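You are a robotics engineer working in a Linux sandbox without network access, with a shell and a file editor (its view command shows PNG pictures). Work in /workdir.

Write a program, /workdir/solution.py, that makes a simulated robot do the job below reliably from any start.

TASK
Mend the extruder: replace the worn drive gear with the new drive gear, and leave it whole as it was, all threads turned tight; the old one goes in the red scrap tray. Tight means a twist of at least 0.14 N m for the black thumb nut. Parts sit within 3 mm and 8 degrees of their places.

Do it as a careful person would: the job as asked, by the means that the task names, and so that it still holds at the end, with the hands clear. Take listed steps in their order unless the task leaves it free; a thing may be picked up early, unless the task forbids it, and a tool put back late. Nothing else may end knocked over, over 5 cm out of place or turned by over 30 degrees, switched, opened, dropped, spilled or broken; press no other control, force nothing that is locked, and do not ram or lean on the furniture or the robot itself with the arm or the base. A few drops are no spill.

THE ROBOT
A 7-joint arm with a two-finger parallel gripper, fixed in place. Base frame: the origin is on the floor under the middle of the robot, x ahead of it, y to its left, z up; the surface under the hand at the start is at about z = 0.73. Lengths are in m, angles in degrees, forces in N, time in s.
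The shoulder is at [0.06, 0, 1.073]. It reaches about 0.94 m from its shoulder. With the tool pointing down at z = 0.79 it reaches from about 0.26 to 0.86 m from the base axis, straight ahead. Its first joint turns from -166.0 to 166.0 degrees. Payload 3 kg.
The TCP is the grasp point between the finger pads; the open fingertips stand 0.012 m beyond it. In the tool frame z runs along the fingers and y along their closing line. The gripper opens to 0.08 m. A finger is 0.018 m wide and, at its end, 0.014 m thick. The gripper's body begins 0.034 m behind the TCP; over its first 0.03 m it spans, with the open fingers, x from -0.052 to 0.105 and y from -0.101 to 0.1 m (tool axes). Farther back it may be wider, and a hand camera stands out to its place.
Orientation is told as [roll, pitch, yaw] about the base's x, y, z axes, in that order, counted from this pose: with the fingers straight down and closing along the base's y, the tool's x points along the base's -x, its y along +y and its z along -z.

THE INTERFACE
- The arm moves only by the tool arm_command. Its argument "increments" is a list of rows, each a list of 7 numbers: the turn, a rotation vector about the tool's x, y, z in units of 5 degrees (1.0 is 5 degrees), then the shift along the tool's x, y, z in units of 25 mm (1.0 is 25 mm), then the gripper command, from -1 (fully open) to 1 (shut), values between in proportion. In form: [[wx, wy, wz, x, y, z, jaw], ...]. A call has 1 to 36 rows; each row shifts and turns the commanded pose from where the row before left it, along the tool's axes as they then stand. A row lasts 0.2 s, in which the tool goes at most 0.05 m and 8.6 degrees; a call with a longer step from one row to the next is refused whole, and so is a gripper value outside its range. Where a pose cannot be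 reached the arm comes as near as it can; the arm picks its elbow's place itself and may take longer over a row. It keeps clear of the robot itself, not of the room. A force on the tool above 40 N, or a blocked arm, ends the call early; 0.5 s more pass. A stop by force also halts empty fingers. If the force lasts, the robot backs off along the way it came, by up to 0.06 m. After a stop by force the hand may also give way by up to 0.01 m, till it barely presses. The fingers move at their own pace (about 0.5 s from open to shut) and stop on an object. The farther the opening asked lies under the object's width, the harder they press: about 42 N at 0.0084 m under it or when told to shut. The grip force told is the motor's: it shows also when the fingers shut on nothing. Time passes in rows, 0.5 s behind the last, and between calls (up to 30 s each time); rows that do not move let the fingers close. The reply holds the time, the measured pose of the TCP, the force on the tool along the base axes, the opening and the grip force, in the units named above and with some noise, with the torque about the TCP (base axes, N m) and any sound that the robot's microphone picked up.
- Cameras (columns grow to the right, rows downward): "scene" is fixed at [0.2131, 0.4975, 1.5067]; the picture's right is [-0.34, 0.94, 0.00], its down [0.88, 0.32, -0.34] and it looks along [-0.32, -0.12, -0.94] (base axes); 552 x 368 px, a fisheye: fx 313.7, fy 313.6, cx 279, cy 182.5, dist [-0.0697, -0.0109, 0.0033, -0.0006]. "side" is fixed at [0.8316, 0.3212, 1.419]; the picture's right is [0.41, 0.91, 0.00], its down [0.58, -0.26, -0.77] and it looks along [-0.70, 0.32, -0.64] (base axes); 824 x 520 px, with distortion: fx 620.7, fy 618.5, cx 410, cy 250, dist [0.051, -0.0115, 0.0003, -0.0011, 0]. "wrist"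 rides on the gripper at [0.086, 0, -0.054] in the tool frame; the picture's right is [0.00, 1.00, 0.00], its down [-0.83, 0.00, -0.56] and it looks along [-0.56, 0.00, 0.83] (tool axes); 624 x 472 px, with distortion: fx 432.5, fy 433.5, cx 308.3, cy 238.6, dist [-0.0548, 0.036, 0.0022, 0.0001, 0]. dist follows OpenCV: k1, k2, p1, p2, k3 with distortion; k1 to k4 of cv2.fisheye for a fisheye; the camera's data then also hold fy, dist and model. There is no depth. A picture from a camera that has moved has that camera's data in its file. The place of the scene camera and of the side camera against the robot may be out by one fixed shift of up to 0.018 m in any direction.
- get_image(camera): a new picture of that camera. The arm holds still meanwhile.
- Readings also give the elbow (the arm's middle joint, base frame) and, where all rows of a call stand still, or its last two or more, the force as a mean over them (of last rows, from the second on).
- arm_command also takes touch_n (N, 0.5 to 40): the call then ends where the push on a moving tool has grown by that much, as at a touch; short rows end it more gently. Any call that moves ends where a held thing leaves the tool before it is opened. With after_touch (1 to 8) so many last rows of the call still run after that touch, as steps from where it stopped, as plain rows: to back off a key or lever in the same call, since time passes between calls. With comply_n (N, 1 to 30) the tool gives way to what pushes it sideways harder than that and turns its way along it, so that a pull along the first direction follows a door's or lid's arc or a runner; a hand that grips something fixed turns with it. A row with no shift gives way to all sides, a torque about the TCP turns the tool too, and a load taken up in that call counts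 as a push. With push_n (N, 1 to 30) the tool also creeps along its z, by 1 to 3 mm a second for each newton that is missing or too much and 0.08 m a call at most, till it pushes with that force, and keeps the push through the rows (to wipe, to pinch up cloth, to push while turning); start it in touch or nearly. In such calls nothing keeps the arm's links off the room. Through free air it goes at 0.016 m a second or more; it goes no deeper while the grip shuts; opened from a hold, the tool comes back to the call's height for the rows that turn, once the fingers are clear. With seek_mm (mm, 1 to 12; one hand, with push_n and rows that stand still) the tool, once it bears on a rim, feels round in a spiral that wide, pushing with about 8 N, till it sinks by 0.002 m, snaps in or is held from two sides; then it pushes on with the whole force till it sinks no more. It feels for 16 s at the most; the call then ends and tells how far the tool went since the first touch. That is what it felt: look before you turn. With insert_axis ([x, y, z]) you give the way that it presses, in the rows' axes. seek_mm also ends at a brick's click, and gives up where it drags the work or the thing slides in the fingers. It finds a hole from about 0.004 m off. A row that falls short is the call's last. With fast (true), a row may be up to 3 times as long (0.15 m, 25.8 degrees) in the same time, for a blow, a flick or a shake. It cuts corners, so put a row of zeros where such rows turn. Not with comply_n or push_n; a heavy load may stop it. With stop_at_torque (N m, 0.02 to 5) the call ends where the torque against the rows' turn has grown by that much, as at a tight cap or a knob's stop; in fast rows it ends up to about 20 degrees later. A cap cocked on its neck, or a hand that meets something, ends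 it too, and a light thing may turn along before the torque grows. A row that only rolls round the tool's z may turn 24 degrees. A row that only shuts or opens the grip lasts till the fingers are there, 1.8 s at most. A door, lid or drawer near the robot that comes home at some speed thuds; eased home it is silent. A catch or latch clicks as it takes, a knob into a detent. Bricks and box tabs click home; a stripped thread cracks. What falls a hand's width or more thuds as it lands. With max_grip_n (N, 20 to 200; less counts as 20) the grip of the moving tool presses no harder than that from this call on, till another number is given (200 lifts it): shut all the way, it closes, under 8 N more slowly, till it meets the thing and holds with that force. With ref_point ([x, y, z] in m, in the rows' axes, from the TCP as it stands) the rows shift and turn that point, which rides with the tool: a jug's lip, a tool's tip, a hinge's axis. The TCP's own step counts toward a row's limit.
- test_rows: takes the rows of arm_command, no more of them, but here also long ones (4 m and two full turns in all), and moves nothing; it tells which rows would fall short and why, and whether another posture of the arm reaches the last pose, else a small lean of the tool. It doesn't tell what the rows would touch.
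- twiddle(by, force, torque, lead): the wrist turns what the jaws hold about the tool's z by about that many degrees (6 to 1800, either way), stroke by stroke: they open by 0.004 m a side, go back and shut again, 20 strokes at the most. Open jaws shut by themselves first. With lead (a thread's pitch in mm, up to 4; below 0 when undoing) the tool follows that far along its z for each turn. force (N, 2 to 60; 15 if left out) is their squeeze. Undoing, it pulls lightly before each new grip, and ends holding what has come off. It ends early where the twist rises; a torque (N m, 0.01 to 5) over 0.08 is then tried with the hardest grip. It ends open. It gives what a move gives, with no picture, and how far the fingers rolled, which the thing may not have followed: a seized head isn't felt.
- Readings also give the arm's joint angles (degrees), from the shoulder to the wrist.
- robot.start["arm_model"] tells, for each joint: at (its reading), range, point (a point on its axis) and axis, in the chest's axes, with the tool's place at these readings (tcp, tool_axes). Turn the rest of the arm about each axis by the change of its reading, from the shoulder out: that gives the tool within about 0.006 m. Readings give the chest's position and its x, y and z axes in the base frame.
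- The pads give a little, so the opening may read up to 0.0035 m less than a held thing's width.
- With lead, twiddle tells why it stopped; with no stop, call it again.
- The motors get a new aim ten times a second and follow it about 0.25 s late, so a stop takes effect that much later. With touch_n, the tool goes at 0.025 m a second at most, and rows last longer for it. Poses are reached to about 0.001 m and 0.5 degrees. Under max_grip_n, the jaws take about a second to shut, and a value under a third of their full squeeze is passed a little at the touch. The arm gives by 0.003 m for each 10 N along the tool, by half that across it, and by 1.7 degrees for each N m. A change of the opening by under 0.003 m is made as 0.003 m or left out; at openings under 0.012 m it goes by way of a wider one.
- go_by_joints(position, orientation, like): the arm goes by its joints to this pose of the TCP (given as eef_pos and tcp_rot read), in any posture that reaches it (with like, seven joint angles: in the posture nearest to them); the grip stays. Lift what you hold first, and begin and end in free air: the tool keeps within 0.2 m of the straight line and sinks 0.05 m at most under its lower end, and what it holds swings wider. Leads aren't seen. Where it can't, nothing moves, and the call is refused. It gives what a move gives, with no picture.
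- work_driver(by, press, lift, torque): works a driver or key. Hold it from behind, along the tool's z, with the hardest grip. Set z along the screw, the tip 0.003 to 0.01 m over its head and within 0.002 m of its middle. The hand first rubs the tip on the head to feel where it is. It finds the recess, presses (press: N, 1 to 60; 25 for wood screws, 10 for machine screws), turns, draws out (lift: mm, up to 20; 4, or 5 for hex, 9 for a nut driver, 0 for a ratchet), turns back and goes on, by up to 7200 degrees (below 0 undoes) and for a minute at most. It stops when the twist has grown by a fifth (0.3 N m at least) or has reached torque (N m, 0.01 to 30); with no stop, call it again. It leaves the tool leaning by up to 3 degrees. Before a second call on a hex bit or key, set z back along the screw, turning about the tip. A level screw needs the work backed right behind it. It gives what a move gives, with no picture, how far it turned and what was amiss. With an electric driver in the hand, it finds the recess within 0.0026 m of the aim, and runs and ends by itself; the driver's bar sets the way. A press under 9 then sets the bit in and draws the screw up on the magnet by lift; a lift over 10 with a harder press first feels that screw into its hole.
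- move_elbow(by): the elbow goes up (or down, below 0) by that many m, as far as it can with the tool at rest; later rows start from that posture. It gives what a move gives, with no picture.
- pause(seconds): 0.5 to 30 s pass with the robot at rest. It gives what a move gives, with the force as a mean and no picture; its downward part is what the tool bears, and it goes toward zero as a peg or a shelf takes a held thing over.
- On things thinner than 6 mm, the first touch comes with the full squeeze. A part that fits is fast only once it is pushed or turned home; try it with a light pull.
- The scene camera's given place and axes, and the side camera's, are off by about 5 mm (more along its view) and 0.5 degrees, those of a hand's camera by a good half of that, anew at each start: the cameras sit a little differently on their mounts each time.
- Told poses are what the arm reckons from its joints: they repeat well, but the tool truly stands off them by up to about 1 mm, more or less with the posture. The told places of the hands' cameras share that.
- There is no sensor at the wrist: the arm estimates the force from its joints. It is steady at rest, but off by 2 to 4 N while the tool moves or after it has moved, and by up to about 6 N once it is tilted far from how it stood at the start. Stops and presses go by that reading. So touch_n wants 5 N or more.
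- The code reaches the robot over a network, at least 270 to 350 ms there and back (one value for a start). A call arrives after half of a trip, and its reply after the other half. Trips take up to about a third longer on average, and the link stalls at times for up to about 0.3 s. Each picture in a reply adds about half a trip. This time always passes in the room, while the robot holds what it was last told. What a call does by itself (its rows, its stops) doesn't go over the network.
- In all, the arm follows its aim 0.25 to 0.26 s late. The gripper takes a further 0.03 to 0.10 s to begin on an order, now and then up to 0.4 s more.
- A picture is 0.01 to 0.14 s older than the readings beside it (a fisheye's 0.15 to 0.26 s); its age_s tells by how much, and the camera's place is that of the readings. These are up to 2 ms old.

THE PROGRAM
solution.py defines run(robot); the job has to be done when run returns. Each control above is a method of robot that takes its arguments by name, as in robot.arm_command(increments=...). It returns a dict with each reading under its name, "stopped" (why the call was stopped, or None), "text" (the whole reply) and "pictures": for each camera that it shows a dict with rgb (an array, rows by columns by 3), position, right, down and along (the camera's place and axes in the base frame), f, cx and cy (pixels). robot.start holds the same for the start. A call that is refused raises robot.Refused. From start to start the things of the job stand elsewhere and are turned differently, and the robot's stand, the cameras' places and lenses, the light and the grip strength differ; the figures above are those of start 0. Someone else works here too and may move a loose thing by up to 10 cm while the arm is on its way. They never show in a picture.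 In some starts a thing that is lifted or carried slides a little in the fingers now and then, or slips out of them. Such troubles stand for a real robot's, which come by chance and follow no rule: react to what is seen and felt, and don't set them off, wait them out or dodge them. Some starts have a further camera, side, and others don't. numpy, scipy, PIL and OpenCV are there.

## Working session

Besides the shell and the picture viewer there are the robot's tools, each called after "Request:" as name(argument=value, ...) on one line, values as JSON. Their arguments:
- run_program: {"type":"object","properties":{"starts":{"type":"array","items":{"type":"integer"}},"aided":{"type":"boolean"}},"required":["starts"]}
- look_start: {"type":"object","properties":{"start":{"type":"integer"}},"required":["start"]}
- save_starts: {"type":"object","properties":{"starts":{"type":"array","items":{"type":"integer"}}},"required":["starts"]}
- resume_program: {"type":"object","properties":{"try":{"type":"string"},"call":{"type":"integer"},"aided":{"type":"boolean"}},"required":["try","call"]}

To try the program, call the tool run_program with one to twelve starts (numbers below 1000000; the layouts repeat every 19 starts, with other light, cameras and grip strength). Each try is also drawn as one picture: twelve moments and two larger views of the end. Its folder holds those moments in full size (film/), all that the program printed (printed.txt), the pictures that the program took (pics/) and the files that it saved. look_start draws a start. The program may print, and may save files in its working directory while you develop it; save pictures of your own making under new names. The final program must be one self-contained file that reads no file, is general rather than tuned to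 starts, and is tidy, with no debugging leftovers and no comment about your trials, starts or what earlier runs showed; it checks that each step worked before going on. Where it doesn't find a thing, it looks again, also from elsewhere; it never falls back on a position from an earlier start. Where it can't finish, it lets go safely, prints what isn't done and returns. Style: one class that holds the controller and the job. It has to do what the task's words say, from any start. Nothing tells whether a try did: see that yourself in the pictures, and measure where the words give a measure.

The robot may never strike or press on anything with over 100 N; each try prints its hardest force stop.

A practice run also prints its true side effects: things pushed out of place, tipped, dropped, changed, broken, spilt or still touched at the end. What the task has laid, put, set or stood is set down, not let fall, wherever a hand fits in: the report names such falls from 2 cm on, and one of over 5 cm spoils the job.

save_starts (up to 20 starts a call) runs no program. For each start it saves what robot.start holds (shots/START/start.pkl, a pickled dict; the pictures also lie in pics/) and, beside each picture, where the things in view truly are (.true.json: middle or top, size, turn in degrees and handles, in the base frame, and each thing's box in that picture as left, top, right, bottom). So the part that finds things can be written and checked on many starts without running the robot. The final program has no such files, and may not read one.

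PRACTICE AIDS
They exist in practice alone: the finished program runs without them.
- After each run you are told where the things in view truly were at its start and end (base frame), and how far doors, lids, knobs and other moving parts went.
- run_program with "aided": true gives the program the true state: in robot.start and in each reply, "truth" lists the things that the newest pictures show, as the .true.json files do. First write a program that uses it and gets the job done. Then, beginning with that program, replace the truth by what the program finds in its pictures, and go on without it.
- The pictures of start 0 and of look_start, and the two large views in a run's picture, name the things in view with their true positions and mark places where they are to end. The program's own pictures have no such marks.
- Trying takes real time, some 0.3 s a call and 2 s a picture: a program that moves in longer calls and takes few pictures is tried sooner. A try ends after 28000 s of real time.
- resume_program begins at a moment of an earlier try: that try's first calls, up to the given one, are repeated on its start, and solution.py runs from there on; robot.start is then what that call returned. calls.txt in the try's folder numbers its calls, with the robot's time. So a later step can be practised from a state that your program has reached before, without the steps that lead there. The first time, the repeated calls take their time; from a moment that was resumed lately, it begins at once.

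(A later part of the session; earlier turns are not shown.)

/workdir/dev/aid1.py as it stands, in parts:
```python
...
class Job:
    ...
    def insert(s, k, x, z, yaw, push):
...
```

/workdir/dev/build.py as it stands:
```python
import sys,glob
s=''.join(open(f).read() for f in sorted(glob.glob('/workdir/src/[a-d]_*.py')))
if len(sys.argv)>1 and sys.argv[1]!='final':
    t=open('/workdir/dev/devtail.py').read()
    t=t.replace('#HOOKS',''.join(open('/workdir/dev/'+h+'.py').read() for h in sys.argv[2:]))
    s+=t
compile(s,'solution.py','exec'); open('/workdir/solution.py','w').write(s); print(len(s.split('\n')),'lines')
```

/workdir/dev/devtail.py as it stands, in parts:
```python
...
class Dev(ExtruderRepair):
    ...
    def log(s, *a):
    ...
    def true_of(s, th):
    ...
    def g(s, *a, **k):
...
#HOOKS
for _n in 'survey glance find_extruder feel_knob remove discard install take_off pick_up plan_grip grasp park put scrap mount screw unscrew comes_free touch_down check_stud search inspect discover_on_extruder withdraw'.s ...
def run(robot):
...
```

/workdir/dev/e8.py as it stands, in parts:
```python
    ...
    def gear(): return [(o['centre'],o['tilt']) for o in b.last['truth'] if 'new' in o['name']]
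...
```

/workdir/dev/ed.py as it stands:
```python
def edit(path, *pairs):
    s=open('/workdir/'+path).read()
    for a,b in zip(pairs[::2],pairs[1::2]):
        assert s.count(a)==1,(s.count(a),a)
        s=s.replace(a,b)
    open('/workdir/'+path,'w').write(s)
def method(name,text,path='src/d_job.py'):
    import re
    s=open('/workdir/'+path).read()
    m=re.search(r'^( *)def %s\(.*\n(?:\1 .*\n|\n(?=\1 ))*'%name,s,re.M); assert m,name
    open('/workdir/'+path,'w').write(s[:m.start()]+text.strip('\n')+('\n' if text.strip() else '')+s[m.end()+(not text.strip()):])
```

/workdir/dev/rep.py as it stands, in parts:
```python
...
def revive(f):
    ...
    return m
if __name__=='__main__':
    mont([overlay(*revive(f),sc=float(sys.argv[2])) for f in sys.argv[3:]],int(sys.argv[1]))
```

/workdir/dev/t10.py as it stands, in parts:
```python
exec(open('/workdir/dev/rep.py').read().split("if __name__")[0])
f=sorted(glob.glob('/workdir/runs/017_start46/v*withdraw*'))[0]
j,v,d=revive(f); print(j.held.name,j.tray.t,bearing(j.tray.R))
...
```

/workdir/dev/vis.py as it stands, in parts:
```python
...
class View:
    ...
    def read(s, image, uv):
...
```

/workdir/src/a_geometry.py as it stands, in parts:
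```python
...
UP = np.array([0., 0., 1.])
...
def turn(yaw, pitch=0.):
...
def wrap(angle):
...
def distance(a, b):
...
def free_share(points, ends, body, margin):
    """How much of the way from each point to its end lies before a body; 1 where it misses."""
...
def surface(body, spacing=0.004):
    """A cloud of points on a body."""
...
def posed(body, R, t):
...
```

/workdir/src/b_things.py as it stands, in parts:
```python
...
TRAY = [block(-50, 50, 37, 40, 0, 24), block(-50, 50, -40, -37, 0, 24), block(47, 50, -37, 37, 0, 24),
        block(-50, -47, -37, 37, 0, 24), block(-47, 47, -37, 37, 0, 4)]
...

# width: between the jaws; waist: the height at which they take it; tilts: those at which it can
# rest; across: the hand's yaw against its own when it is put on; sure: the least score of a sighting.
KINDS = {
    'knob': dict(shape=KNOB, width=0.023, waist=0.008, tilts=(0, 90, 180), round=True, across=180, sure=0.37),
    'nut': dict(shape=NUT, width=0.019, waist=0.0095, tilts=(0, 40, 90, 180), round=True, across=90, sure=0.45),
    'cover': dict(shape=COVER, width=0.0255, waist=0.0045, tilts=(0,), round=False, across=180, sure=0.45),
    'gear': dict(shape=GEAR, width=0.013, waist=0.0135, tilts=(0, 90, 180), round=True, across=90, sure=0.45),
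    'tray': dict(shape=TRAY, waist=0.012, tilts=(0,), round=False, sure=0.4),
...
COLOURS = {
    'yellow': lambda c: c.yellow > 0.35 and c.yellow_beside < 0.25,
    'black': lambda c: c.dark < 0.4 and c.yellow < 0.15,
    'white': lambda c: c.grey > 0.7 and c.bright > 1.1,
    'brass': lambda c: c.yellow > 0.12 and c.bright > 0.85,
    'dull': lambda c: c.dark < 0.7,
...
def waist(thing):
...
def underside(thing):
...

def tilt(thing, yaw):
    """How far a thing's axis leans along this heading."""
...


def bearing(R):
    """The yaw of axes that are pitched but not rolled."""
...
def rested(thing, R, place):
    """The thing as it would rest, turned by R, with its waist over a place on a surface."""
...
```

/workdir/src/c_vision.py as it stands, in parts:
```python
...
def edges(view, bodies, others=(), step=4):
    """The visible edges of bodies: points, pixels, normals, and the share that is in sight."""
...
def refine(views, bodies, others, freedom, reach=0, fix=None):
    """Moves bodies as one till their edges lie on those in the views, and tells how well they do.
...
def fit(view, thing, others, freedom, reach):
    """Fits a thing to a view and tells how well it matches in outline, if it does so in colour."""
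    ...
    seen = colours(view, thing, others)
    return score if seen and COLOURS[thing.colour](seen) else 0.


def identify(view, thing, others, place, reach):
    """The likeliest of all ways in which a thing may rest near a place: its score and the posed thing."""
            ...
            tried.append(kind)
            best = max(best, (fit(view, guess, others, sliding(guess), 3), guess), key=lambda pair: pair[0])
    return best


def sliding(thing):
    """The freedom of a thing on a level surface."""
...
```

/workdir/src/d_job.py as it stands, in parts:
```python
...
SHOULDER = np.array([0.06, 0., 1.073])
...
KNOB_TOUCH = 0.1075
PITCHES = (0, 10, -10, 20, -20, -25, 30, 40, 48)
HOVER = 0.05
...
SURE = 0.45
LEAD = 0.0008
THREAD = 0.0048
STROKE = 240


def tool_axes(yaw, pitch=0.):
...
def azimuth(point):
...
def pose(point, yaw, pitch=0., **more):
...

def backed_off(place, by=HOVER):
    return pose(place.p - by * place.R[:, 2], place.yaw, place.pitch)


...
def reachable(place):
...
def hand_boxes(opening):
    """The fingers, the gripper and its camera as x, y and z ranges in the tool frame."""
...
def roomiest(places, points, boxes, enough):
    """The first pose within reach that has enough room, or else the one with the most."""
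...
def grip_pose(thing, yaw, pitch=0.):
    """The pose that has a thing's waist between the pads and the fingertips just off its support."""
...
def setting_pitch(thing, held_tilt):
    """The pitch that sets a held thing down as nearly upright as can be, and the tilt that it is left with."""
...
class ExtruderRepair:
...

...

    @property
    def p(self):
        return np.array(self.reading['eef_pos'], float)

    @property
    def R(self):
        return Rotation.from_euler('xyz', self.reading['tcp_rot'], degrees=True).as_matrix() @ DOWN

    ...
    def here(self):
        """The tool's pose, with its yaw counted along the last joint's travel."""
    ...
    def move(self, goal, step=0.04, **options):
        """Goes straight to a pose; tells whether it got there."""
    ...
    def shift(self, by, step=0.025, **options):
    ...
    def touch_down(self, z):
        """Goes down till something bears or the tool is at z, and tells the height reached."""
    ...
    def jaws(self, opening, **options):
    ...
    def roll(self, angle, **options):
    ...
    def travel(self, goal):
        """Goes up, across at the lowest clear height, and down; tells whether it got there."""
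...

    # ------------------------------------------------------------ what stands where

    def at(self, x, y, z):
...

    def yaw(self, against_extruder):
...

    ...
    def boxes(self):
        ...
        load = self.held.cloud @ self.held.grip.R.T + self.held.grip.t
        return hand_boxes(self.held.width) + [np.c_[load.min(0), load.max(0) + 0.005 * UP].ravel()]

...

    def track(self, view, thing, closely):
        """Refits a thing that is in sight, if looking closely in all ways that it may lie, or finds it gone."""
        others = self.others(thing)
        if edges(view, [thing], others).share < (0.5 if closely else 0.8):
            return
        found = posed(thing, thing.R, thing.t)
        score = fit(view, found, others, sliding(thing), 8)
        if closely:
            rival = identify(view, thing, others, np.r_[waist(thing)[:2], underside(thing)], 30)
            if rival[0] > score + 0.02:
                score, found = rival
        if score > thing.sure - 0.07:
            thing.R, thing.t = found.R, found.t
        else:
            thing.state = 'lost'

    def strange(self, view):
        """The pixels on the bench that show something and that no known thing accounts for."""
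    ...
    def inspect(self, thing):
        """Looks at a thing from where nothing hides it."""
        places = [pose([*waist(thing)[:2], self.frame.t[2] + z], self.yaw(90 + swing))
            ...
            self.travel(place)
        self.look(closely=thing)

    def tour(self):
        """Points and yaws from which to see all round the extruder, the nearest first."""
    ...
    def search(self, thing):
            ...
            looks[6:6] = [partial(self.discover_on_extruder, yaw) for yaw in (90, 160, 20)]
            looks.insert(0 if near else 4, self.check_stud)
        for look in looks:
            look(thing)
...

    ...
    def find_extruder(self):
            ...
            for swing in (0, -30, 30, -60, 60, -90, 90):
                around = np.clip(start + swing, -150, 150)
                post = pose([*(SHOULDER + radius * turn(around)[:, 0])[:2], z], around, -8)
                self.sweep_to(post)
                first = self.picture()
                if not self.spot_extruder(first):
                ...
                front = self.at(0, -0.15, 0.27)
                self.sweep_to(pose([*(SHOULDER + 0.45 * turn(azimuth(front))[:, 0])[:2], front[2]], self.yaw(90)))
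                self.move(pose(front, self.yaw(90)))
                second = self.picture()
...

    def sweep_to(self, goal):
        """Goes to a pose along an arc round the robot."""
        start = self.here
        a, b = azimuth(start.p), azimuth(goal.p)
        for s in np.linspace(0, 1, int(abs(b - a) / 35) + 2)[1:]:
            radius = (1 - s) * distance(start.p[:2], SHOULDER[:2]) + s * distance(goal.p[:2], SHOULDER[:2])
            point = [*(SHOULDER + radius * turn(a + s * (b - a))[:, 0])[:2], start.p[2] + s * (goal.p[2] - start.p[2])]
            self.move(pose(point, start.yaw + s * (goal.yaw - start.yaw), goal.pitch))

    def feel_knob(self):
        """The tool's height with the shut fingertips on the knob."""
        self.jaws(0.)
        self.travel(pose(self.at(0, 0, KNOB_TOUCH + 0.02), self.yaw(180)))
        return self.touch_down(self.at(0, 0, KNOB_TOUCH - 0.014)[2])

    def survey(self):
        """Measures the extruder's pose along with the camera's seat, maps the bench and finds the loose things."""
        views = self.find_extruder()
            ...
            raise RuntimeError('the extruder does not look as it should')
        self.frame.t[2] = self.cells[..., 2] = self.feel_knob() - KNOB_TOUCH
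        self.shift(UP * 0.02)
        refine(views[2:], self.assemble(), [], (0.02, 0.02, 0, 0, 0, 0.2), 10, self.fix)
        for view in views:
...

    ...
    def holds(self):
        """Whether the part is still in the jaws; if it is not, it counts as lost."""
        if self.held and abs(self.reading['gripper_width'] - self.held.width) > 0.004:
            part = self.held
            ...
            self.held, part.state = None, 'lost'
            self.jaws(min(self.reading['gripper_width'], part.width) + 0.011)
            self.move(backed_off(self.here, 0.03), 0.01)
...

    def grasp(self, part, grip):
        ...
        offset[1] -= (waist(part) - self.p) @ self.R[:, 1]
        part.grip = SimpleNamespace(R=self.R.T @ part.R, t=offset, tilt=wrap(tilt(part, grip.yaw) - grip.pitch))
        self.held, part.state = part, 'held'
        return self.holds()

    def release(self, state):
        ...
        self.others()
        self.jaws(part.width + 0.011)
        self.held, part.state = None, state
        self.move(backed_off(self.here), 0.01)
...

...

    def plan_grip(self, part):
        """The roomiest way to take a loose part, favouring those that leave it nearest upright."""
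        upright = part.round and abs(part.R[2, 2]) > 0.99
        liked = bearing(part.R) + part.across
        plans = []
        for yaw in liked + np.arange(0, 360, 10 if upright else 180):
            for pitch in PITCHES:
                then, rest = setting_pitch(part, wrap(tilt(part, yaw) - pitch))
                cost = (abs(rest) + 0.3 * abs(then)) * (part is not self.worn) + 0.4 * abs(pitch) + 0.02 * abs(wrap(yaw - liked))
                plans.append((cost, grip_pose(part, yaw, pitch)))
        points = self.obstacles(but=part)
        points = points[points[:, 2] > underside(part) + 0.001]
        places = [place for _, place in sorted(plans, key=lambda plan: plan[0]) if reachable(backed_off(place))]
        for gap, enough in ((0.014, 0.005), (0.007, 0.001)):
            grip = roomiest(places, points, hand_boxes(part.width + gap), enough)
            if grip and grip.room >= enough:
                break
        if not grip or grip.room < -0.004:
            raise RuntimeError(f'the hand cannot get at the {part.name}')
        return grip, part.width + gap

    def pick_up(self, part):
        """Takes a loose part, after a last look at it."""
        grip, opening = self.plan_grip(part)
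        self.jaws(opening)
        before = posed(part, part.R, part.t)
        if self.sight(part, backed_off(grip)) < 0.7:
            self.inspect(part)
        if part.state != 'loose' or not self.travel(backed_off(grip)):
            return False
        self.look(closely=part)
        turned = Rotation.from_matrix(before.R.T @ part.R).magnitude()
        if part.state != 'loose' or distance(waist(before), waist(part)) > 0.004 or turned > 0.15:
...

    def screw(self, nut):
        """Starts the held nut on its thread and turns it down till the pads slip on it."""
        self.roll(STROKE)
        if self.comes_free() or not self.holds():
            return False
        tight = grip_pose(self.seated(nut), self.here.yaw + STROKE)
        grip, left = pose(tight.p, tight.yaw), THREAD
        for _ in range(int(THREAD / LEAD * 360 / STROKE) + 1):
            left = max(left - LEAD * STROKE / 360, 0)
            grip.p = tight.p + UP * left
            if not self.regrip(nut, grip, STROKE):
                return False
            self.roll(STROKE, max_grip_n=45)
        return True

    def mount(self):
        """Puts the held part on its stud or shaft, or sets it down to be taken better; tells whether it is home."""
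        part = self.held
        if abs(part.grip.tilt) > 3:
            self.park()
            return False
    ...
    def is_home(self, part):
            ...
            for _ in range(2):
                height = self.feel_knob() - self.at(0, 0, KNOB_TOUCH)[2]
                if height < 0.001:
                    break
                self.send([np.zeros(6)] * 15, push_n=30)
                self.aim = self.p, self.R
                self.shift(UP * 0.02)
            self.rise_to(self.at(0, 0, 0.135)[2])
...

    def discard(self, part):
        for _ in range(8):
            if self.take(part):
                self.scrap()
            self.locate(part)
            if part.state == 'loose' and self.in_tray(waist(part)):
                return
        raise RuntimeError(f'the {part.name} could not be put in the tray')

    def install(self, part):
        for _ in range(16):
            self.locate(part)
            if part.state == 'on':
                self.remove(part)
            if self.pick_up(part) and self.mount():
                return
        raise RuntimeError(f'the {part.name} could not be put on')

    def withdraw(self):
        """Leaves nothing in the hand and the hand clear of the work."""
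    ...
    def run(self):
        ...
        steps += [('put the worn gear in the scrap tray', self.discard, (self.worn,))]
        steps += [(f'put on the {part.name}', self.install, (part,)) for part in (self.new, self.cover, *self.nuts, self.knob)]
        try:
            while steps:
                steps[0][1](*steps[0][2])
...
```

View /workdir/dev/a.png

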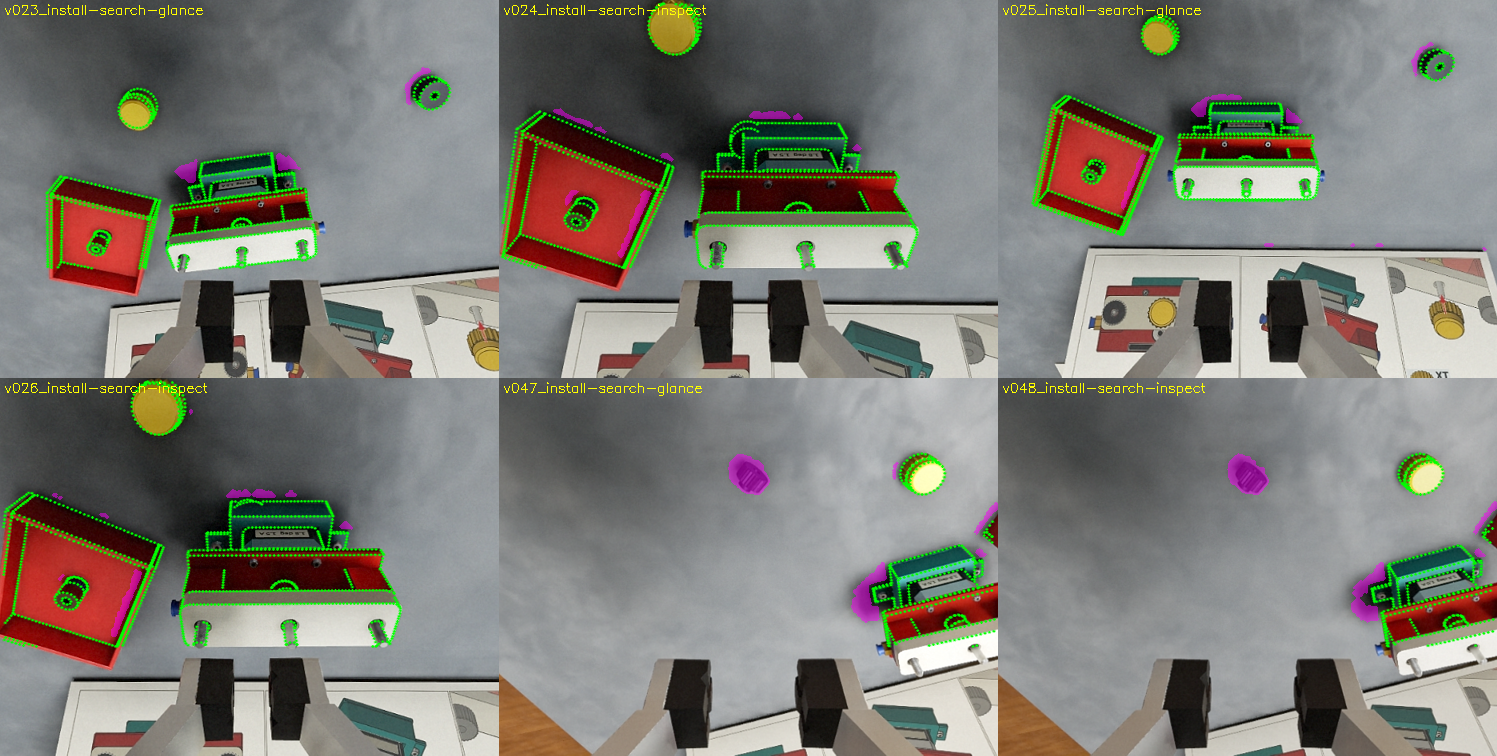

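```bash
cd /workdir && export OMP_NUM_THREADS=1 && python - <<'E'
import sys; sys.path.insert(0,'dev')
from ed import *
edit('src/d_job.py',
"        liked = bearing(part.R) + part.across\n","        liked = bearing(part.R) + part.across * upright\n",
"around = np.clip(start + swing, -150, 150)\n                post = pose([*(SHOULDER + radius * turn(around)[:, 0])[:2], z], around, -8)\n                self.sweep_to(post)\n",
"self.swing_to(orbit(np.clip(start + swing, -110, 100), radius, z, -8))\n",
"                self.sweep_to(pose([*(SHOULDER + 0.45 * turn(azimuth(front))[:, 0])[:2], front[2]], self.yaw(90)))\n",
"                self.swing_to(pose(orbit(azimuth(front), 0.45, front[2]).p, self.yaw(90)))\n",
"def backed_off(place",
'''def orbit(around, radius, z, pitch=0.):
    """A pose that faces outward at an azimuth and a distance from the shoulder."""
    return pose([*(SHOULDER + radius * turn(around)[:, 0])[:2], z], around, pitch)


def backed_off(place''')
method('sweep_to','')
edit('src/d_job.py',"    # ------------------------------------------------------------ what stands where\n",
'''    def sweep_to(self, goal):
        """Goes to a pose along an arc round the robot; tells whether it got there."""
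        start, end = ([azimuth(at.p), distance(at.p[:2], SHOULDER[:2]), at.p[2], at.yaw, at.pitch] for at in (self.here, goal))
        way = np.linspace(start, end, int(abs(end[0] - start[0]) / 35) + 2)[1:]
        return all(self.move(pose(orbit(*stop[:3]).p, *stop[3:])) for stop in way)

    def swing_to(self, goal):
        """Sweeps to a pose; an arm that is caught behind the robot's mast is lifted over its top."""
        if not self.sweep_to(goal) and azimuth(self.p) > max(azimuth(goal.p), 100):
            for stop in (orbit(170, 0.45, 1.15), orbit(178, 0.33, 1.8, -75), orbit(75, 0.33, 1.8, -75), orbit(75, 0.45, 1.1), goal):
                if not self.sweep_to(stop):
                    raise RuntimeError('the arm is caught behind the mast')

    # ------------------------------------------------------------ what stands where
''')
E
cat > dev/t11.py <<'E'
exec(open('/workdir/dev/rep.py').read().split("if __name__")[0])
for run in ('017_start46','017_start39'):
    fs=sorted(glob.glob('runs/%s/v*.pkl'%run)); f=[f for f in fs if 'park' in f and 'put' in f][3]
    j,v,d=revive(f); print(f,j.tray.t,j.frame.t)
    w=j.worn; g=grip_pose(j.seated(w),j.yaw(90)); w.grip=SimpleNamespace(R=g.R.T@j.frame.R,t=(j.at(*w.seat)-g.p)@g.R,tilt=0); j.held=w; w.state='held'
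    spots = [j.tray.t + j.tray.R @ [x, y, TRAY[-1].high] for x in (0, 0.015, -0.015, 0.03, -0.03) for y in (0, 0.015, -0.015)]
    yaws = j.yaw(90 + np.array(sorted(range(-180, 180, 15), key=abs)))
    points=j.obstacles(); points=points[points[:,2]>j.frame.t[2]+0.006]
    for drop in (0,0.008,0.016):
        out=[]
        for pitch in (0,10,-10,20,-20,-25,-30,-40,30,40,48):
            r=roomiest((j.putting_pose(s+UP*drop,y,pitch) for s in spots for y in yaws),points,hand_boxes(0.024),1)
            out.append('%d:%s'%(pitch,r and '%.1f(y%.0f)'%(r.room*1000,r.yaw)))
        print(drop,*out)
E
python dev/t11.py
```

```text
runs/017_start46/v014_remove-park-put.pkl [0.23265387 0.83794566 0.7301    ] [0.17196648 0.76809595 0.7301    ]
0 0:None 10:None -10:None 20:-9.0(y257) -20:-5.4(y77) -25:0.3(y77) -30:-4.6(y77) -40:-7.3(y77) 30:-13.3(y257) 40:-16.4(y242) 48:-18.6(y242)
0.008 0:None 10:None -10:None 20:-6.0(y257) -20:0.8(y62) -25:0.2(y92) -30:-0.6(y77) -40:-7.2(y77) 30:-9.3(y257) 40:-13.2(y257) 48:-16.5(y227)
0.016 0:None 10:None -10:None 20:-3.3(y257) -20:3.3(y77) -25:3.7(y92) -30:-0.2(y92) -40:-1.3(y77) 30:-4.0(y257) 40:-9.4(y257) 48:-16.4(y242)
runs/017_start39/v016_remove-park-put.pkl [0.42469038 0.7409852  0.7293    ] [0.31955256 0.72253024 0.7293    ]
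0 0:None 10:-5.0(y186) -10:2.5(y21) 20:-2.5(y246) -20:2.7(y51) -25:1.6(y51) -30:0.3(y126) -40:4.8(y126) 30:-2.2(y246) 40:-8.0(y231) 48:-7.7(y246)
0.008 0:None 10:-1.6(y231) -10:5.3(y21) 20:0.2(y246) -20:5.6(y51) -25:5.4(y51) -30:6.5(y126) -40:7.5(y126) 30:-0.4(y246) 40:-6.1(y231) 48:-6.3(y246)
0.016 0:None 10:2.7(y186) -10:7.7(y36) 20:3.8(y246) -20:8.9(y51) -25:8.6(y126) -30:12.3(y126) -40:14.2(y126) 30:6.3(y246) 40:-1.5(y231) 48:-7.6(y246)
```

```bash
cd /workdir && export OMP_NUM_THREADS=1 && python - <<'E'
import sys; sys.path.insert(0,'dev')
from ed import *
edit('src/c_vision.py',
'''            best = max(best, (fit(view, guess, others, sliding(guess), 3), guess), key=lambda pair: pair[0])
''','''            score = fit(view, guess, others, sliding(guess), 3) - 0.15 * (1 - edges(view, [guess], others).share)
            if score > best[0] and not overlaps(guess, others):
                best = score, guess
''',
'''    return score if seen and COLOURS[thing.colour](seen) else 0.
''','''    return score if seen and COLOURS[thing.colour](seen) and edges(view, [thing], others).share > 0.4 else 0.
''')
edit('src/b_things.py','''def tilt(thing, yaw):''','''def overlaps(thing, others):
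    points = thing.cloud @ thing.R.T + thing.t
    return any((free_share(points, points + 1e-4 * UP, body, -0.002) < 1).mean() > 0.1 for body in others)


def tilt(thing, yaw):''')
method('track','''
    def track(self, view, thing, closely):
        """Refits a thing that is in sight, if looking closely in all ways that it may lie; tells whether it is there."""
        others = self.others(thing)
        if edges(view, [thing], others).share < (0.5 if closely else 0.8):
            return False
        found = posed(thing, thing.R, thing.t)
        score = fit(view, found, others, sliding(thing), 8)
        if closely:
            rival = identify(view, thing, others, np.r_[waist(thing)[:2], underside(thing)], 30)
            if rival[0] > score + 0.02:
                score, found = rival
        if score > thing.sure - 0.07:
            thing.R, thing.t = found.R, found.t
        else:
            thing.state = 'lost'
''')
E
grep -n "def track" -A16 src/d_job.py | head -5; cat dev/t10.py | head -40
```

```text
329:    def track(self, view, thing, closely):
330-        """Refits a thing that is in sight, if looking closely in all ways that it may lie; tells whether it is there."""
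331-        others = self.others(thing)
332-        if edges(view, [thing], others).share < (0.5 if closely else 0.8):
333-            return False
exec(open('/workdir/dev/rep.py').read().split("if __name__")[0])
f=sorted(glob.glob('/workdir/runs/017_start46/v*withdraw*'))[0]
j,v,d=revive(f); print(j.held.name,j.tray.t,bearing(j.tray.R))
pts=j.obstacles(); pts=pts[pts[:,2]>j.frame.t[2]+0.006]
spots = [j.tray.t + j.tray.R @ [x, y, TRAY[-1].high] for x in (0, 0.015, -0.015, 0.03, -0.03) for y in (0, 0.015, -0.015,-0.022)]
res=[]
for pitch in (0,10,-10,20,-20,30,-30):
    for sp in spots:
        for yaw in range(0,360,15):
            g=j.putting_pose(sp,yaw,pitch)
            if reachable(g): res.append((clearance(pts,g,hand_boxes(0.024)),clearance(j.surroundings,g,hand_boxes(0.024)),pitch,yaw,((sp-j.tray.t)@j.tray.R).round(3)[:2],distance(wrist(g),SHOULDER)))
for r in sorted(res,key=lambda r:-r[0])[:10]: print(r)
m=np.zeros((CELLS,CELLS,3),np.uint8); m[j.bench]=120
for b in j.others():
    i=np.round((surface(b)-j.cells[0,0])[:,:2]/CELL).astype(int).clip(0,CELLS-1); m[i[:,0],i[:,1]]=(0,255,0)
mont([cv2.resize(m,None,fx=3,fy=3,interpolation=0),overlay(*revive(sorted(glob.glob('/workdir/runs/017_start46/v*'))[3]))],2)
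```

```bash
cd /workdir && export OMP_NUM_THREADS=1 && python - <<'E'
import sys; sys.path.insert(0,'dev')
from ed import *
edit('src/d_job.py',
'if looking closely in all ways that it may lie; tells whether it is there."""','if looking closely in all ways that it may lie, or finds it gone."""',
"0.8):\n            return False\n        found = posed","0.8):\n            return\n        found = posed",
'''        self.look(closely=thing)

    def tour''','''        if edges(self.look(closely=thing), [thing], self.others(thing)).share < 0.5:
            thing.state = 'lost'

    def tour''',
'"""Looks at a thing from where nothing hides it."""','"""Looks at a thing from where nothing hides it; it counts as lost unless it is seen there."""',
'''            looks.insert(0 if near else 4, self.check_stud)
''','''            if not any(other.state == 'on' and other.kind == thing.kind and (other.seat == thing.seat).all() for other in self.things):
                looks.insert(0 if near else 4, self.check_stud)
''')
method('scrap','''
    def plan_scrap(self):
        """The pose that sets the held gear on the tray's floor or, if the hand doesn't fit in, the least above it."""
        yaws = self.yaw(90 + np.array(sorted(range(-180, 180, 15), key=abs)))
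        points = self.obstacles()
        points = points[points[:, 2] > self.frame.t[2] + 0.006]
        for above in (0, 0.008, 0.016, 0.028):
            spots = [self.tray.t + self.tray.R @ [x, y, TRAY[-1].high + above]
                     for x in (0, 0.015, -0.015, 0.03, -0.03) for y in (0, 0.015, -0.015)]
            goal = roomiest((self.putting_pose(spot, yaw, pitch) for pitch in PITCHES[:6] for spot in spots for yaw in yaws),
                            points, hand_boxes(self.worn.width + 0.011), 0.006)
            if goal and goal.room > 0.0015:
                return goal
        raise RuntimeError('the hand cannot get at the scrap tray')

    def scrap(self):
        """Sets the held gear down in the tray, after making sure on the way that the tray is still there."""
        for _ in range(5):
            self.locate(self.tray)
            if not self.holds():
                return
            goal, before = self.plan_scrap(), self.tray.t
            for height in (0.11, HOVER):
                arrived = self.travel(pose(goal.p + UP * height, goal.yaw, goal.pitch))
                if not self.holds():
                    return
                self.look()
                if self.tray.state == 'lost' or distance(before, self.tray.t) > 0.004:
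                    break
            else:
                if arrived:
                    self.put(goal, 90 * round(self.worn.grip.tilt / 90))
                if not self.held:
                    return
        raise RuntimeError('the hand does not get into the scrap tray')
''')
method('screw','''
    def screw(self, nut):
        """Starts the held nut on its thread and turns it down till two strokes in a row meet a firm twist."""
        self.roll(STROKE)
        if self.comes_free() or not self.holds():
            return False
        tight = grip_pose(self.seated(nut), self.here.yaw + STROKE)
        grip, left, firm = pose(tight.p, tight.yaw), THREAD, 0
        for _ in range(15):
            left -= LEAD * STROKE / 360
            grip.p = tight.p + UP * max(left, 0)
            if not self.regrip(nut, grip, STROKE):
                return False
            if left < 0.0003:
                firm = 0 if self.roll(STROKE / 3, stop_at_torque=TIGHT, max_grip_n=45) else firm + 1
            if firm == 2:
                break
            self.roll(self.here.yaw - grip.yaw + STROKE, max_grip_n=45)
        return True
''')
edit('src/d_job.py',"STROKE = 240\n","STROKE = 240\nTIGHT = 0.2\n")
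E
cat > dev/t12.py <<'E'
exec(open('/workdir/dev/rep.py').read().split("if __name__")[0])
# where round the extruder can a fallen nut be taken?
f=sorted(glob.glob('runs/%s/v*park-put*.pkl'%sys.argv[1]))[2]
j,v,d=revive(f); nut=j.nuts[0]
for t in j.things:
    if t.state=='loose' and t is not j.tray: t.state='lost'
for lean,yaw in ((0,0),(90,0),(90,90),(90,45)):
    print('lean',lean,'yaw',yaw)
    for y in np.arange(0.1,-0.101,-0.0125*1.6):
        row=''
        for x in np.arange(-0.1,0.101,0.0125):
            g=rested(nut,turn(j.yaw(yaw),lean),j.at(x,y,0)); nut.R,nut.t,nut.state=g.R,g.t,'loose'
            if overlaps(nut,[j.frame,j.tray]): row+='   #'; continue
            if not j.on_bench(waist(nut)): row+='   ~'; continue
            try: r=j.plan_grip(nut)[0]; row+='%4s'%('.' if r.room>0.001 else '%.0f'%(r.room*1000))
            except RuntimeError: row+='   X'
        print('%5.0f'%(y*1000),row)
E
time python dev/t12.py 017_start32
```

```text
lean 0 yaw 0
  100    ~   ~   ~   ~   ~   ~   ~   ~   ~   ~   ~   ~   ~   ~   ~   ~   ~
   80    ~   ~   ~   ~   ~   ~   ~   ~   ~   ~   ~   ~   ~   ~   ~   ~   ~
   60   -2   X   X   X   X   X   ~   ~   ~   X   ~   ~   ~   ~   ~   ~   ~
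   40    .   .  -3  -3   X   X   X   X   X   X   X   X   X   X   X   X   X
   20    .   .   .   1   X   X   #   #   #   #   #   X   X   X   X   X   X
   -0    .   .   .   .  -1   X   #   #   #   #   #   X   X   X   X  -4   .
  -20    .   .   .   .   .  -3   #   #   #   #   #   X   X   X  -3  -0  -1
  -40    .   .   .   .   .   .  -1  -1  -1  -3  -2  -4  -4   X   X   X   X
  -60    .   .   .   .   .   .   .   .   .  -1   X   X   X   X  -3  -2  -2
  -80    .   .   .   .   .   .   .   .   .   .  -3   X   X   X  -3  -2  -1
 -100    .   .   .   .   .   .   .   .   .   .   .  -3   X   X   X  -3  -2
lean 90 yaw 0
  100    ~   ~   ~   ~   ~   ~   ~   ~   ~   ~   ~   ~   ~   ~   ~   ~   ~
   80    ~   ~   ~   ~   ~   ~   ~   ~   ~   ~   ~   ~   ~   ~   ~   ~   ~
   60    X   X   X   X   X   X   ~   ~   ~   X   ~   ~   ~   ~   ~   ~   ~
   40    X   X   X   X   X   X   X   X   X   X   X   X   X   X   X   X   X
   20    X   X   X   X   X   X   #   #   #   #   #   X   X   X   X   X   X
   -0   -2  -3   X  -4   X   X   #   #   #   #   #   X   X   X   X   X   X
  -20    .   .   .  -0  -2   X   #   #   #   #   #   X   X   X   X   X   X
  -40    .   .   .   .   .   X   X   X   X   X   X   X   X   X   X   X   X
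  -60    .   .   .   .   .   X   X   X   X   X   X   X   X   X   X   X   X
  -80    .   .   .   .   .   X   X   X   X   X   X   X   X   X  -2  -2  -3
 -100    .   .   .   .   .  -2   X   X   X   X   X   X   X   X   X   X   X
lean 90 yaw 90
  100    ~   ~   ~   ~   ~   ~   ~   ~   ~   ~   ~   ~   ~   ~   ~   ~   ~
   80    ~   ~   ~   ~   ~   ~   ~   ~   ~   ~   ~   ~   ~   ~   ~   ~   ~
   60   -2   X   X   X   X   X   ~   ~   ~   X   ~   ~   ~   ~   ~   ~   ~
   40    X   X   X   X   X   X   X   X   X   X   X   X   X   X   X   X   X
   20    X   X   X   X   X   X   #   #   #   #   #   X   X   X   X   X   X
   -0   -4   X   X   X   X   X   #   #   #   #   #   X   X   X   X   X   X
  -20    .  -1   X   X   X   X   #   #   #   #   #   X   X   X   X  -3  -4
  -40    .   .   .   .  -1  -1  -1  -1  -1  -3  -3   X   X   X   X   X   X
  -60    .   .   .   .   .   .   .   .   .  -2   X   X   X   X  -3  -2  -2
  -80    .   .   .   .   .   .   .   .   .  -3   X   X   X   X   X  -2  -2
 -100    .   .   .   .   .   .   .   .   .   0  -3   X   X   X   X  -2  -3
lean 90 yaw 45
  100    ~   ~   ~   ~   ~   ~   ~   ~   ~   ~   ~   ~   ~   ~   ~   ~   ~
   80    ~   ~   ~   ~   ~   ~   ~   ~   ~   ~   ~   ~   ~   ~   ~   ~   ~
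   60    X   X   X   X   X   X   ~   ~   ~   X   ~   ~   ~   ~   ~   ~   ~
   40    .   .  -4   X   X   X   X   X   X   X   X   X   X   X   X   X   X
   20    .   .   .  -1   X   X   #   #   #   #   #   X   X   X   X   X   X
   -0    .   .   .   .  -2   X   #   #   #   #   #   X   X   X   X   X   X
  -20    .   .   .   .  -0   X   #   #   #   #   #   X   X   X   X   X   X
  -40    .   .   .   .   .   .  -3   X   X   X   X   X   X   X   X   X   X
  -60    .   .   .   .   .   .   .   .   .  -1   X   X   X   X   X   X   X
  -80    .   .   .   .   .   .   .   .   .   .  -3   X   X   X   X   X   X
 -100    .   .   .   .   .   .   .   .   .   .   .   X   X   X   X   X   X
real	1m39.264s
user	1m39.133s
sys	0m0.060s
```

```bash
cd /workdir && for r in runs/014_* runs/015_* runs/016_* runs/017_*; do f=$r/log.txt; [ -f $f ] || f=$r/printed.txt; n=$(grep -ci "lost from\|slipped" $f); [ $n -gt 0 ] && { echo "== $r $n"; grep -i -B3 "lost from\|slipped" $f | cut -c1-150 | head -9; }; done 2>&1 | head -70
```

```text
== runs/017_start39 2
 336.2 #181   > grasp cover pose([0.3196, 0.7225, 0.8098] y171 p0)
 340.7 #184   < grasp True cover held [0.3196, 0.7225, 0.8008] tilt 0 yaw -9 | true err [0.6, -0.5, -1.2] tilt 0 yaw -9.0
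 340.7 #185      ~ [] stopped in row 8: the force on the tool passed its limit at 40 N (the readings are from after the stop); the commanded pose is n
 346.6 #187   LOST FROM JAWS cover 0.0047 take_off
--
 464.9 #252   > grasp cover pose([0.1321, 0.6917, 0.7428] y80 p0)
 470.4 #255   < grasp True cover held [0.1321, 0.6917, 0.7338] tilt 0 yaw -100 | true err [0.1, -0.3, -1.2] tilt 0 yaw -100.0
 470.4 #256      ~ [] stopped in row 5: the held thing left the tool; the commanded pose is now the measured one [0.1314, 0.6914, 0.7921] F [-0.1, 0.3
 475.3 #258   LOST FROM JAWS cover 0.0 pick_up
== runs/017_start40 1
 447.8 #253  < pick_up True 
 447.8 #253  > mount
 449.2 #255      ~ [] stopped in row 8: the held thing left the tool; the commanded pose is now the measured one [0.0485, 0.6567, 0.8433] F [0.3, -0.4
 454.3 #257   LOST FROM JAWS first thumb nut 0.0 mount
== runs/017_start49 17
 194.4 #106  < take_off True 
 194.4 #106  > park
 194.4 #107      ~ ['heard: thud'] stopped in row 21: the held thing left the tool; the commanded pose is now the measured one [0.4781, -0.354, 0.8422
 202.5 #109   LOST FROM JAWS first thumb nut 0.0 park
--
 458.1 #252   picture 24
 458.1 #252   track first thumb nut loose [0.4728, -0.34, 0.7392] tilt 90 yaw 125 | true err [0.8, -1.0, -0.8] tilt 90 yaw 37.0
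 458.1 #252   > grasp first thumb nut pose([0.4712, -0.3377, 0.7432] y35 p0)
 468.7 #259    LOST FROM JAWS first thumb nut 0.0138 grasp
== runs/017_start56 7
 301.7 #166  > park
 308.5 #169   picture 13
 308.5 #169   > put pose([0.5518, 0.3943, 0.7437] y55 p0 room 0.0275) 0
 312.8 #172    LOST FROM JAWS second thumb nut 0.0 put
--
 638.3 #352   track second thumb nut loose [0.5819, 0.3639, 0.74] tilt 90 yaw -177 | true err [0.9, -0.1, -0.0] tilt 90 yaw 94.0
 638.3 #352   > grasp second thumb nut pose([0.5791, 0.3637, 0.744] y93 p0)
 643.5 #356       ~ [] stopped in row 1: the force on the tool passed its limit at 53 N (the readings are from after the stop); the commanded pose is 
 647.5 #358    LOST FROM JAWS second thumb nut 0.0137 grasp
```

```bash
cd /workdir && export OMP_NUM_THREADS=1 && python - <<'E'
import sys; sys.path.insert(0,'dev')
from ed import *
edit('src/b_things.py',
'''# width: between the jaws; waist: the height at which they take it; tilts: those at which it can
# rest; across: the hand's yaw against its own when it is put on; sure: the least score of a sighting.''',
'''# width: between the jaws; least: under this they have lost it; waist: the height at which they take it;
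# tilts: those at which it can rest; across: the hand's yaw against the extruder's when it is put on;
# sure: the least score of a sighting.''',
"width=0.023, ","width=0.023, least=0.012, ","width=0.019, ","width=0.019, least=0.0105, ",
"width=0.0255, ","width=0.0255, least=0.021, ","width=0.013, ","width=0.013, least=0.009, ")
edit('src/d_job.py',
"if self.held and abs(self.reading['gripper_width'] - self.held.width) > 0.004:","if self.held and self.width < self.held.least:",
"self.jaws(min(self.reading['gripper_width'], part.width) + 0.011)","self.jaws(self.width + 0.011)",
"        self.jaws(part.width + 0.011)\n        self.held, part.state = None, state","        self.jaws(self.width + 0.011)\n        self.held, part.state = None, state",
"return hand_boxes(self.held.width) +","return hand_boxes(self.width) +",
"hand_boxes(self.worn.width + 0.011), 0.006)","hand_boxes(self.width + 0.011), 0.006)",
"""        part.grip = SimpleNamespace(R=self.R.T @ part.R, t=offset, tilt=wrap(tilt(part, grip.yaw) - grip.pitch))
""","""        square = abs(self.width - part.width) < 0.003 and abs(part.R[:, 2] @ self.R[:, 1]) < 0.3
        part.grip = SimpleNamespace(R=self.R.T @ part.R, t=offset, tilt=wrap(tilt(part, grip.yaw) - grip.pitch) if square else 90.)
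""",
'''    @property
    def here(self):''','''    @property
    def width(self):
        return self.reading['gripper_width']

    @property
    def here(self):''')
method('plan_grip','''
    def plan_grip(self, part):
        """A pose and an opening for taking a loose part: squarely if there is room, so as to leave it upright."""
        upright = part.round and abs(part.R[2, 2]) > 0.99
        liked = bearing(part.R) + part.across * upright

        def cost(grip):
            then, rest = setting_pitch(part, wrap(tilt(part, grip.yaw) - grip.pitch))
            return (abs(rest) + 0.3 * abs(then)) * (part is not self.worn) + 0.4 * abs(grip.pitch) + 0.02 * abs(wrap(grip.yaw - liked))

        def grips(step):
            places = [grip_pose(part, yaw, pitch) for yaw in liked + np.arange(0, 360, step) for pitch in PITCHES]
            return [place for place in places if reachable(backed_off(place))]

        points = self.obstacles(but=part)
        points = points[points[:, 2] > underside(part) + 0.001]
        square = sorted(grips(10 if upright else 180), key=cost)
        tries = [(square, part.width + 0.014, 0.005), (square, part.width + 0.007, 0.001)]
        if part.round and not upright:
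            span = 2 * distance(part.cloud, part.waist * UP).max()
            tries.append((sorted(grips(15), key=lambda grip: abs(grip.pitch)), span + 0.005, 0.001))
        best = -0.006, None, None
        for places, opening, enough in tries:
            grip = roomiest(places, points, hand_boxes(opening), enough)
            if grip and grip.room >= enough:
                return grip, opening
            if grip and grip.room > best[0]:
                best = grip.room, grip, opening
        if not best[1]:
            raise RuntimeError(f'the hand cannot get at the {part.name}')
        return best[1:]
''')
method('discard','''
    def discard(self, part):
        for _ in range(9):
            self.locate(part)
            if part.state == 'loose' and self.in_tray(waist(part)):
                return
            if self.take(part):
                self.scrap()
        raise RuntimeError(f'the {part.name} could not be put in the tray')

    def check(self):
        """Takes a last look at the whole extruder and at the worn gear."""
        self.view_from(self.at(0, -0.02, 0.16), self.yaw(90))
        if refine([self.look()], [posed(body, body.R, body.t) for body in self.assemble()], [], sliding(self.tray), 3) < SURE:
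            raise RuntimeError('the extruder does not look whole')
        if self.worn.state == 'loose':
            self.inspect(self.worn)
        self.discard(self.worn)
''')
edit('src/d_job.py',"*self.nuts, self.knob)]\n","*self.nuts, self.knob)]\n        steps += [('check the work', self.check, ())]\n")
method('feel_knob','''
    def feel_knob(self):
        """How high above its expected place the shut fingertips meet the knob."""
        self.jaws(0.)
        if not self.travel(pose(self.at(0, 0, KNOB_TOUCH + 0.02), self.yaw(180))):
            raise RuntimeError('the hand does not get to the feed knob')
        return self.touch_down(self.at(0, 0, KNOB_TOUCH - 0.014)[2]) - self.at(0, 0, KNOB_TOUCH)[2]
''')
edit('src/d_job.py',
"""        self.frame.t[2] = self.cells[..., 2] = self.feel_knob() - KNOB_TOUCH
        self.shift(UP * 0.02)
""","""        height = self.feel_knob()
        self.shift(UP * 0.02)
        if abs(height) > 0.011:
            raise RuntimeError('the feed knob is not felt where it is seen')
        self.frame.t[2] = self.cells[..., 2] = self.frame.t[2] + height
""",
"height = self.feel_knob() - self.at(0, 0, KNOB_TOUCH)[2]","height = self.feel_knob()")
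edit('dev/devtail.py',"discover_on_extruder withdraw'","discover_on_extruder check withdraw'")
E
cat > dev/h_drop.py <<'E'
_send=Dev.send
def send(s,steps,**k):
    if not hasattr(s,'rng'): s.rng=np.random.default_rng(int(abs(s.p).sum()*1e4)+7); s.drops=0
    a=np.array(steps,float); far=distance(a[:,3:].sum(0),0)
    if s.held and far>0.015 and s.stack[-1] in ('park','mount','scrap','take_off','pick_up') and s.drops<7 and s.rng.random()<0.14:
        n=int(s.rng.integers(1,min(len(a),30)+1)); s.drops+=1; part=s.held
        rows=np.c_[a[:n,:3]/5,a[:n,3:]/0.025,np.ones(n)]; rows[-1,6]=1-(s.width+0.008)/0.04
        rows=np.vstack([rows,[[0,0,0,0,0,0,rows[-1,6]]]*3])
        s.reading=s.robot.arm_command(increments=rows.tolist()); s.aim=s.p,s.R
        s.others(); s.dropped=(part,np.round((waist(part)-s.frame.t)@s.frame.R*1000).astype(int).tolist(),s.reading['time'])
        s.log('DROP',part.name,s.dropped[1]); s.opening=0.; _send(s,[np.zeros(6)])
        return False
    return _send(s,steps,**k)
Dev.send=send
_search=Dev.search
def search(s,th):
    try: _search(s,th)
    finally:
        d=getattr(s,'dropped',None); o=s.true_of(th)
        print('%.0f'%s.reading['time'],th.name[:6],*(['dropped',d[1]] if d and d[0] is th else ['sought']),'->',th.state,np.round((waist(th)-s.frame.t)@s.frame.R*1000).astype(int).tolist(),'tilt %.0f'%np.degrees(np.arccos(np.clip(th.R[2,2],-1,1))),
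              '(true %.0f err %.0f)'%(o['tilt'],1000*distance(surface(th).mean(0),o['centre'])) if o else '(unseen)'); s.dropped=None
Dev.search=search
Dev.note=Dev.log
E
python dev/build.py dev
```

```text
1401 lines
```

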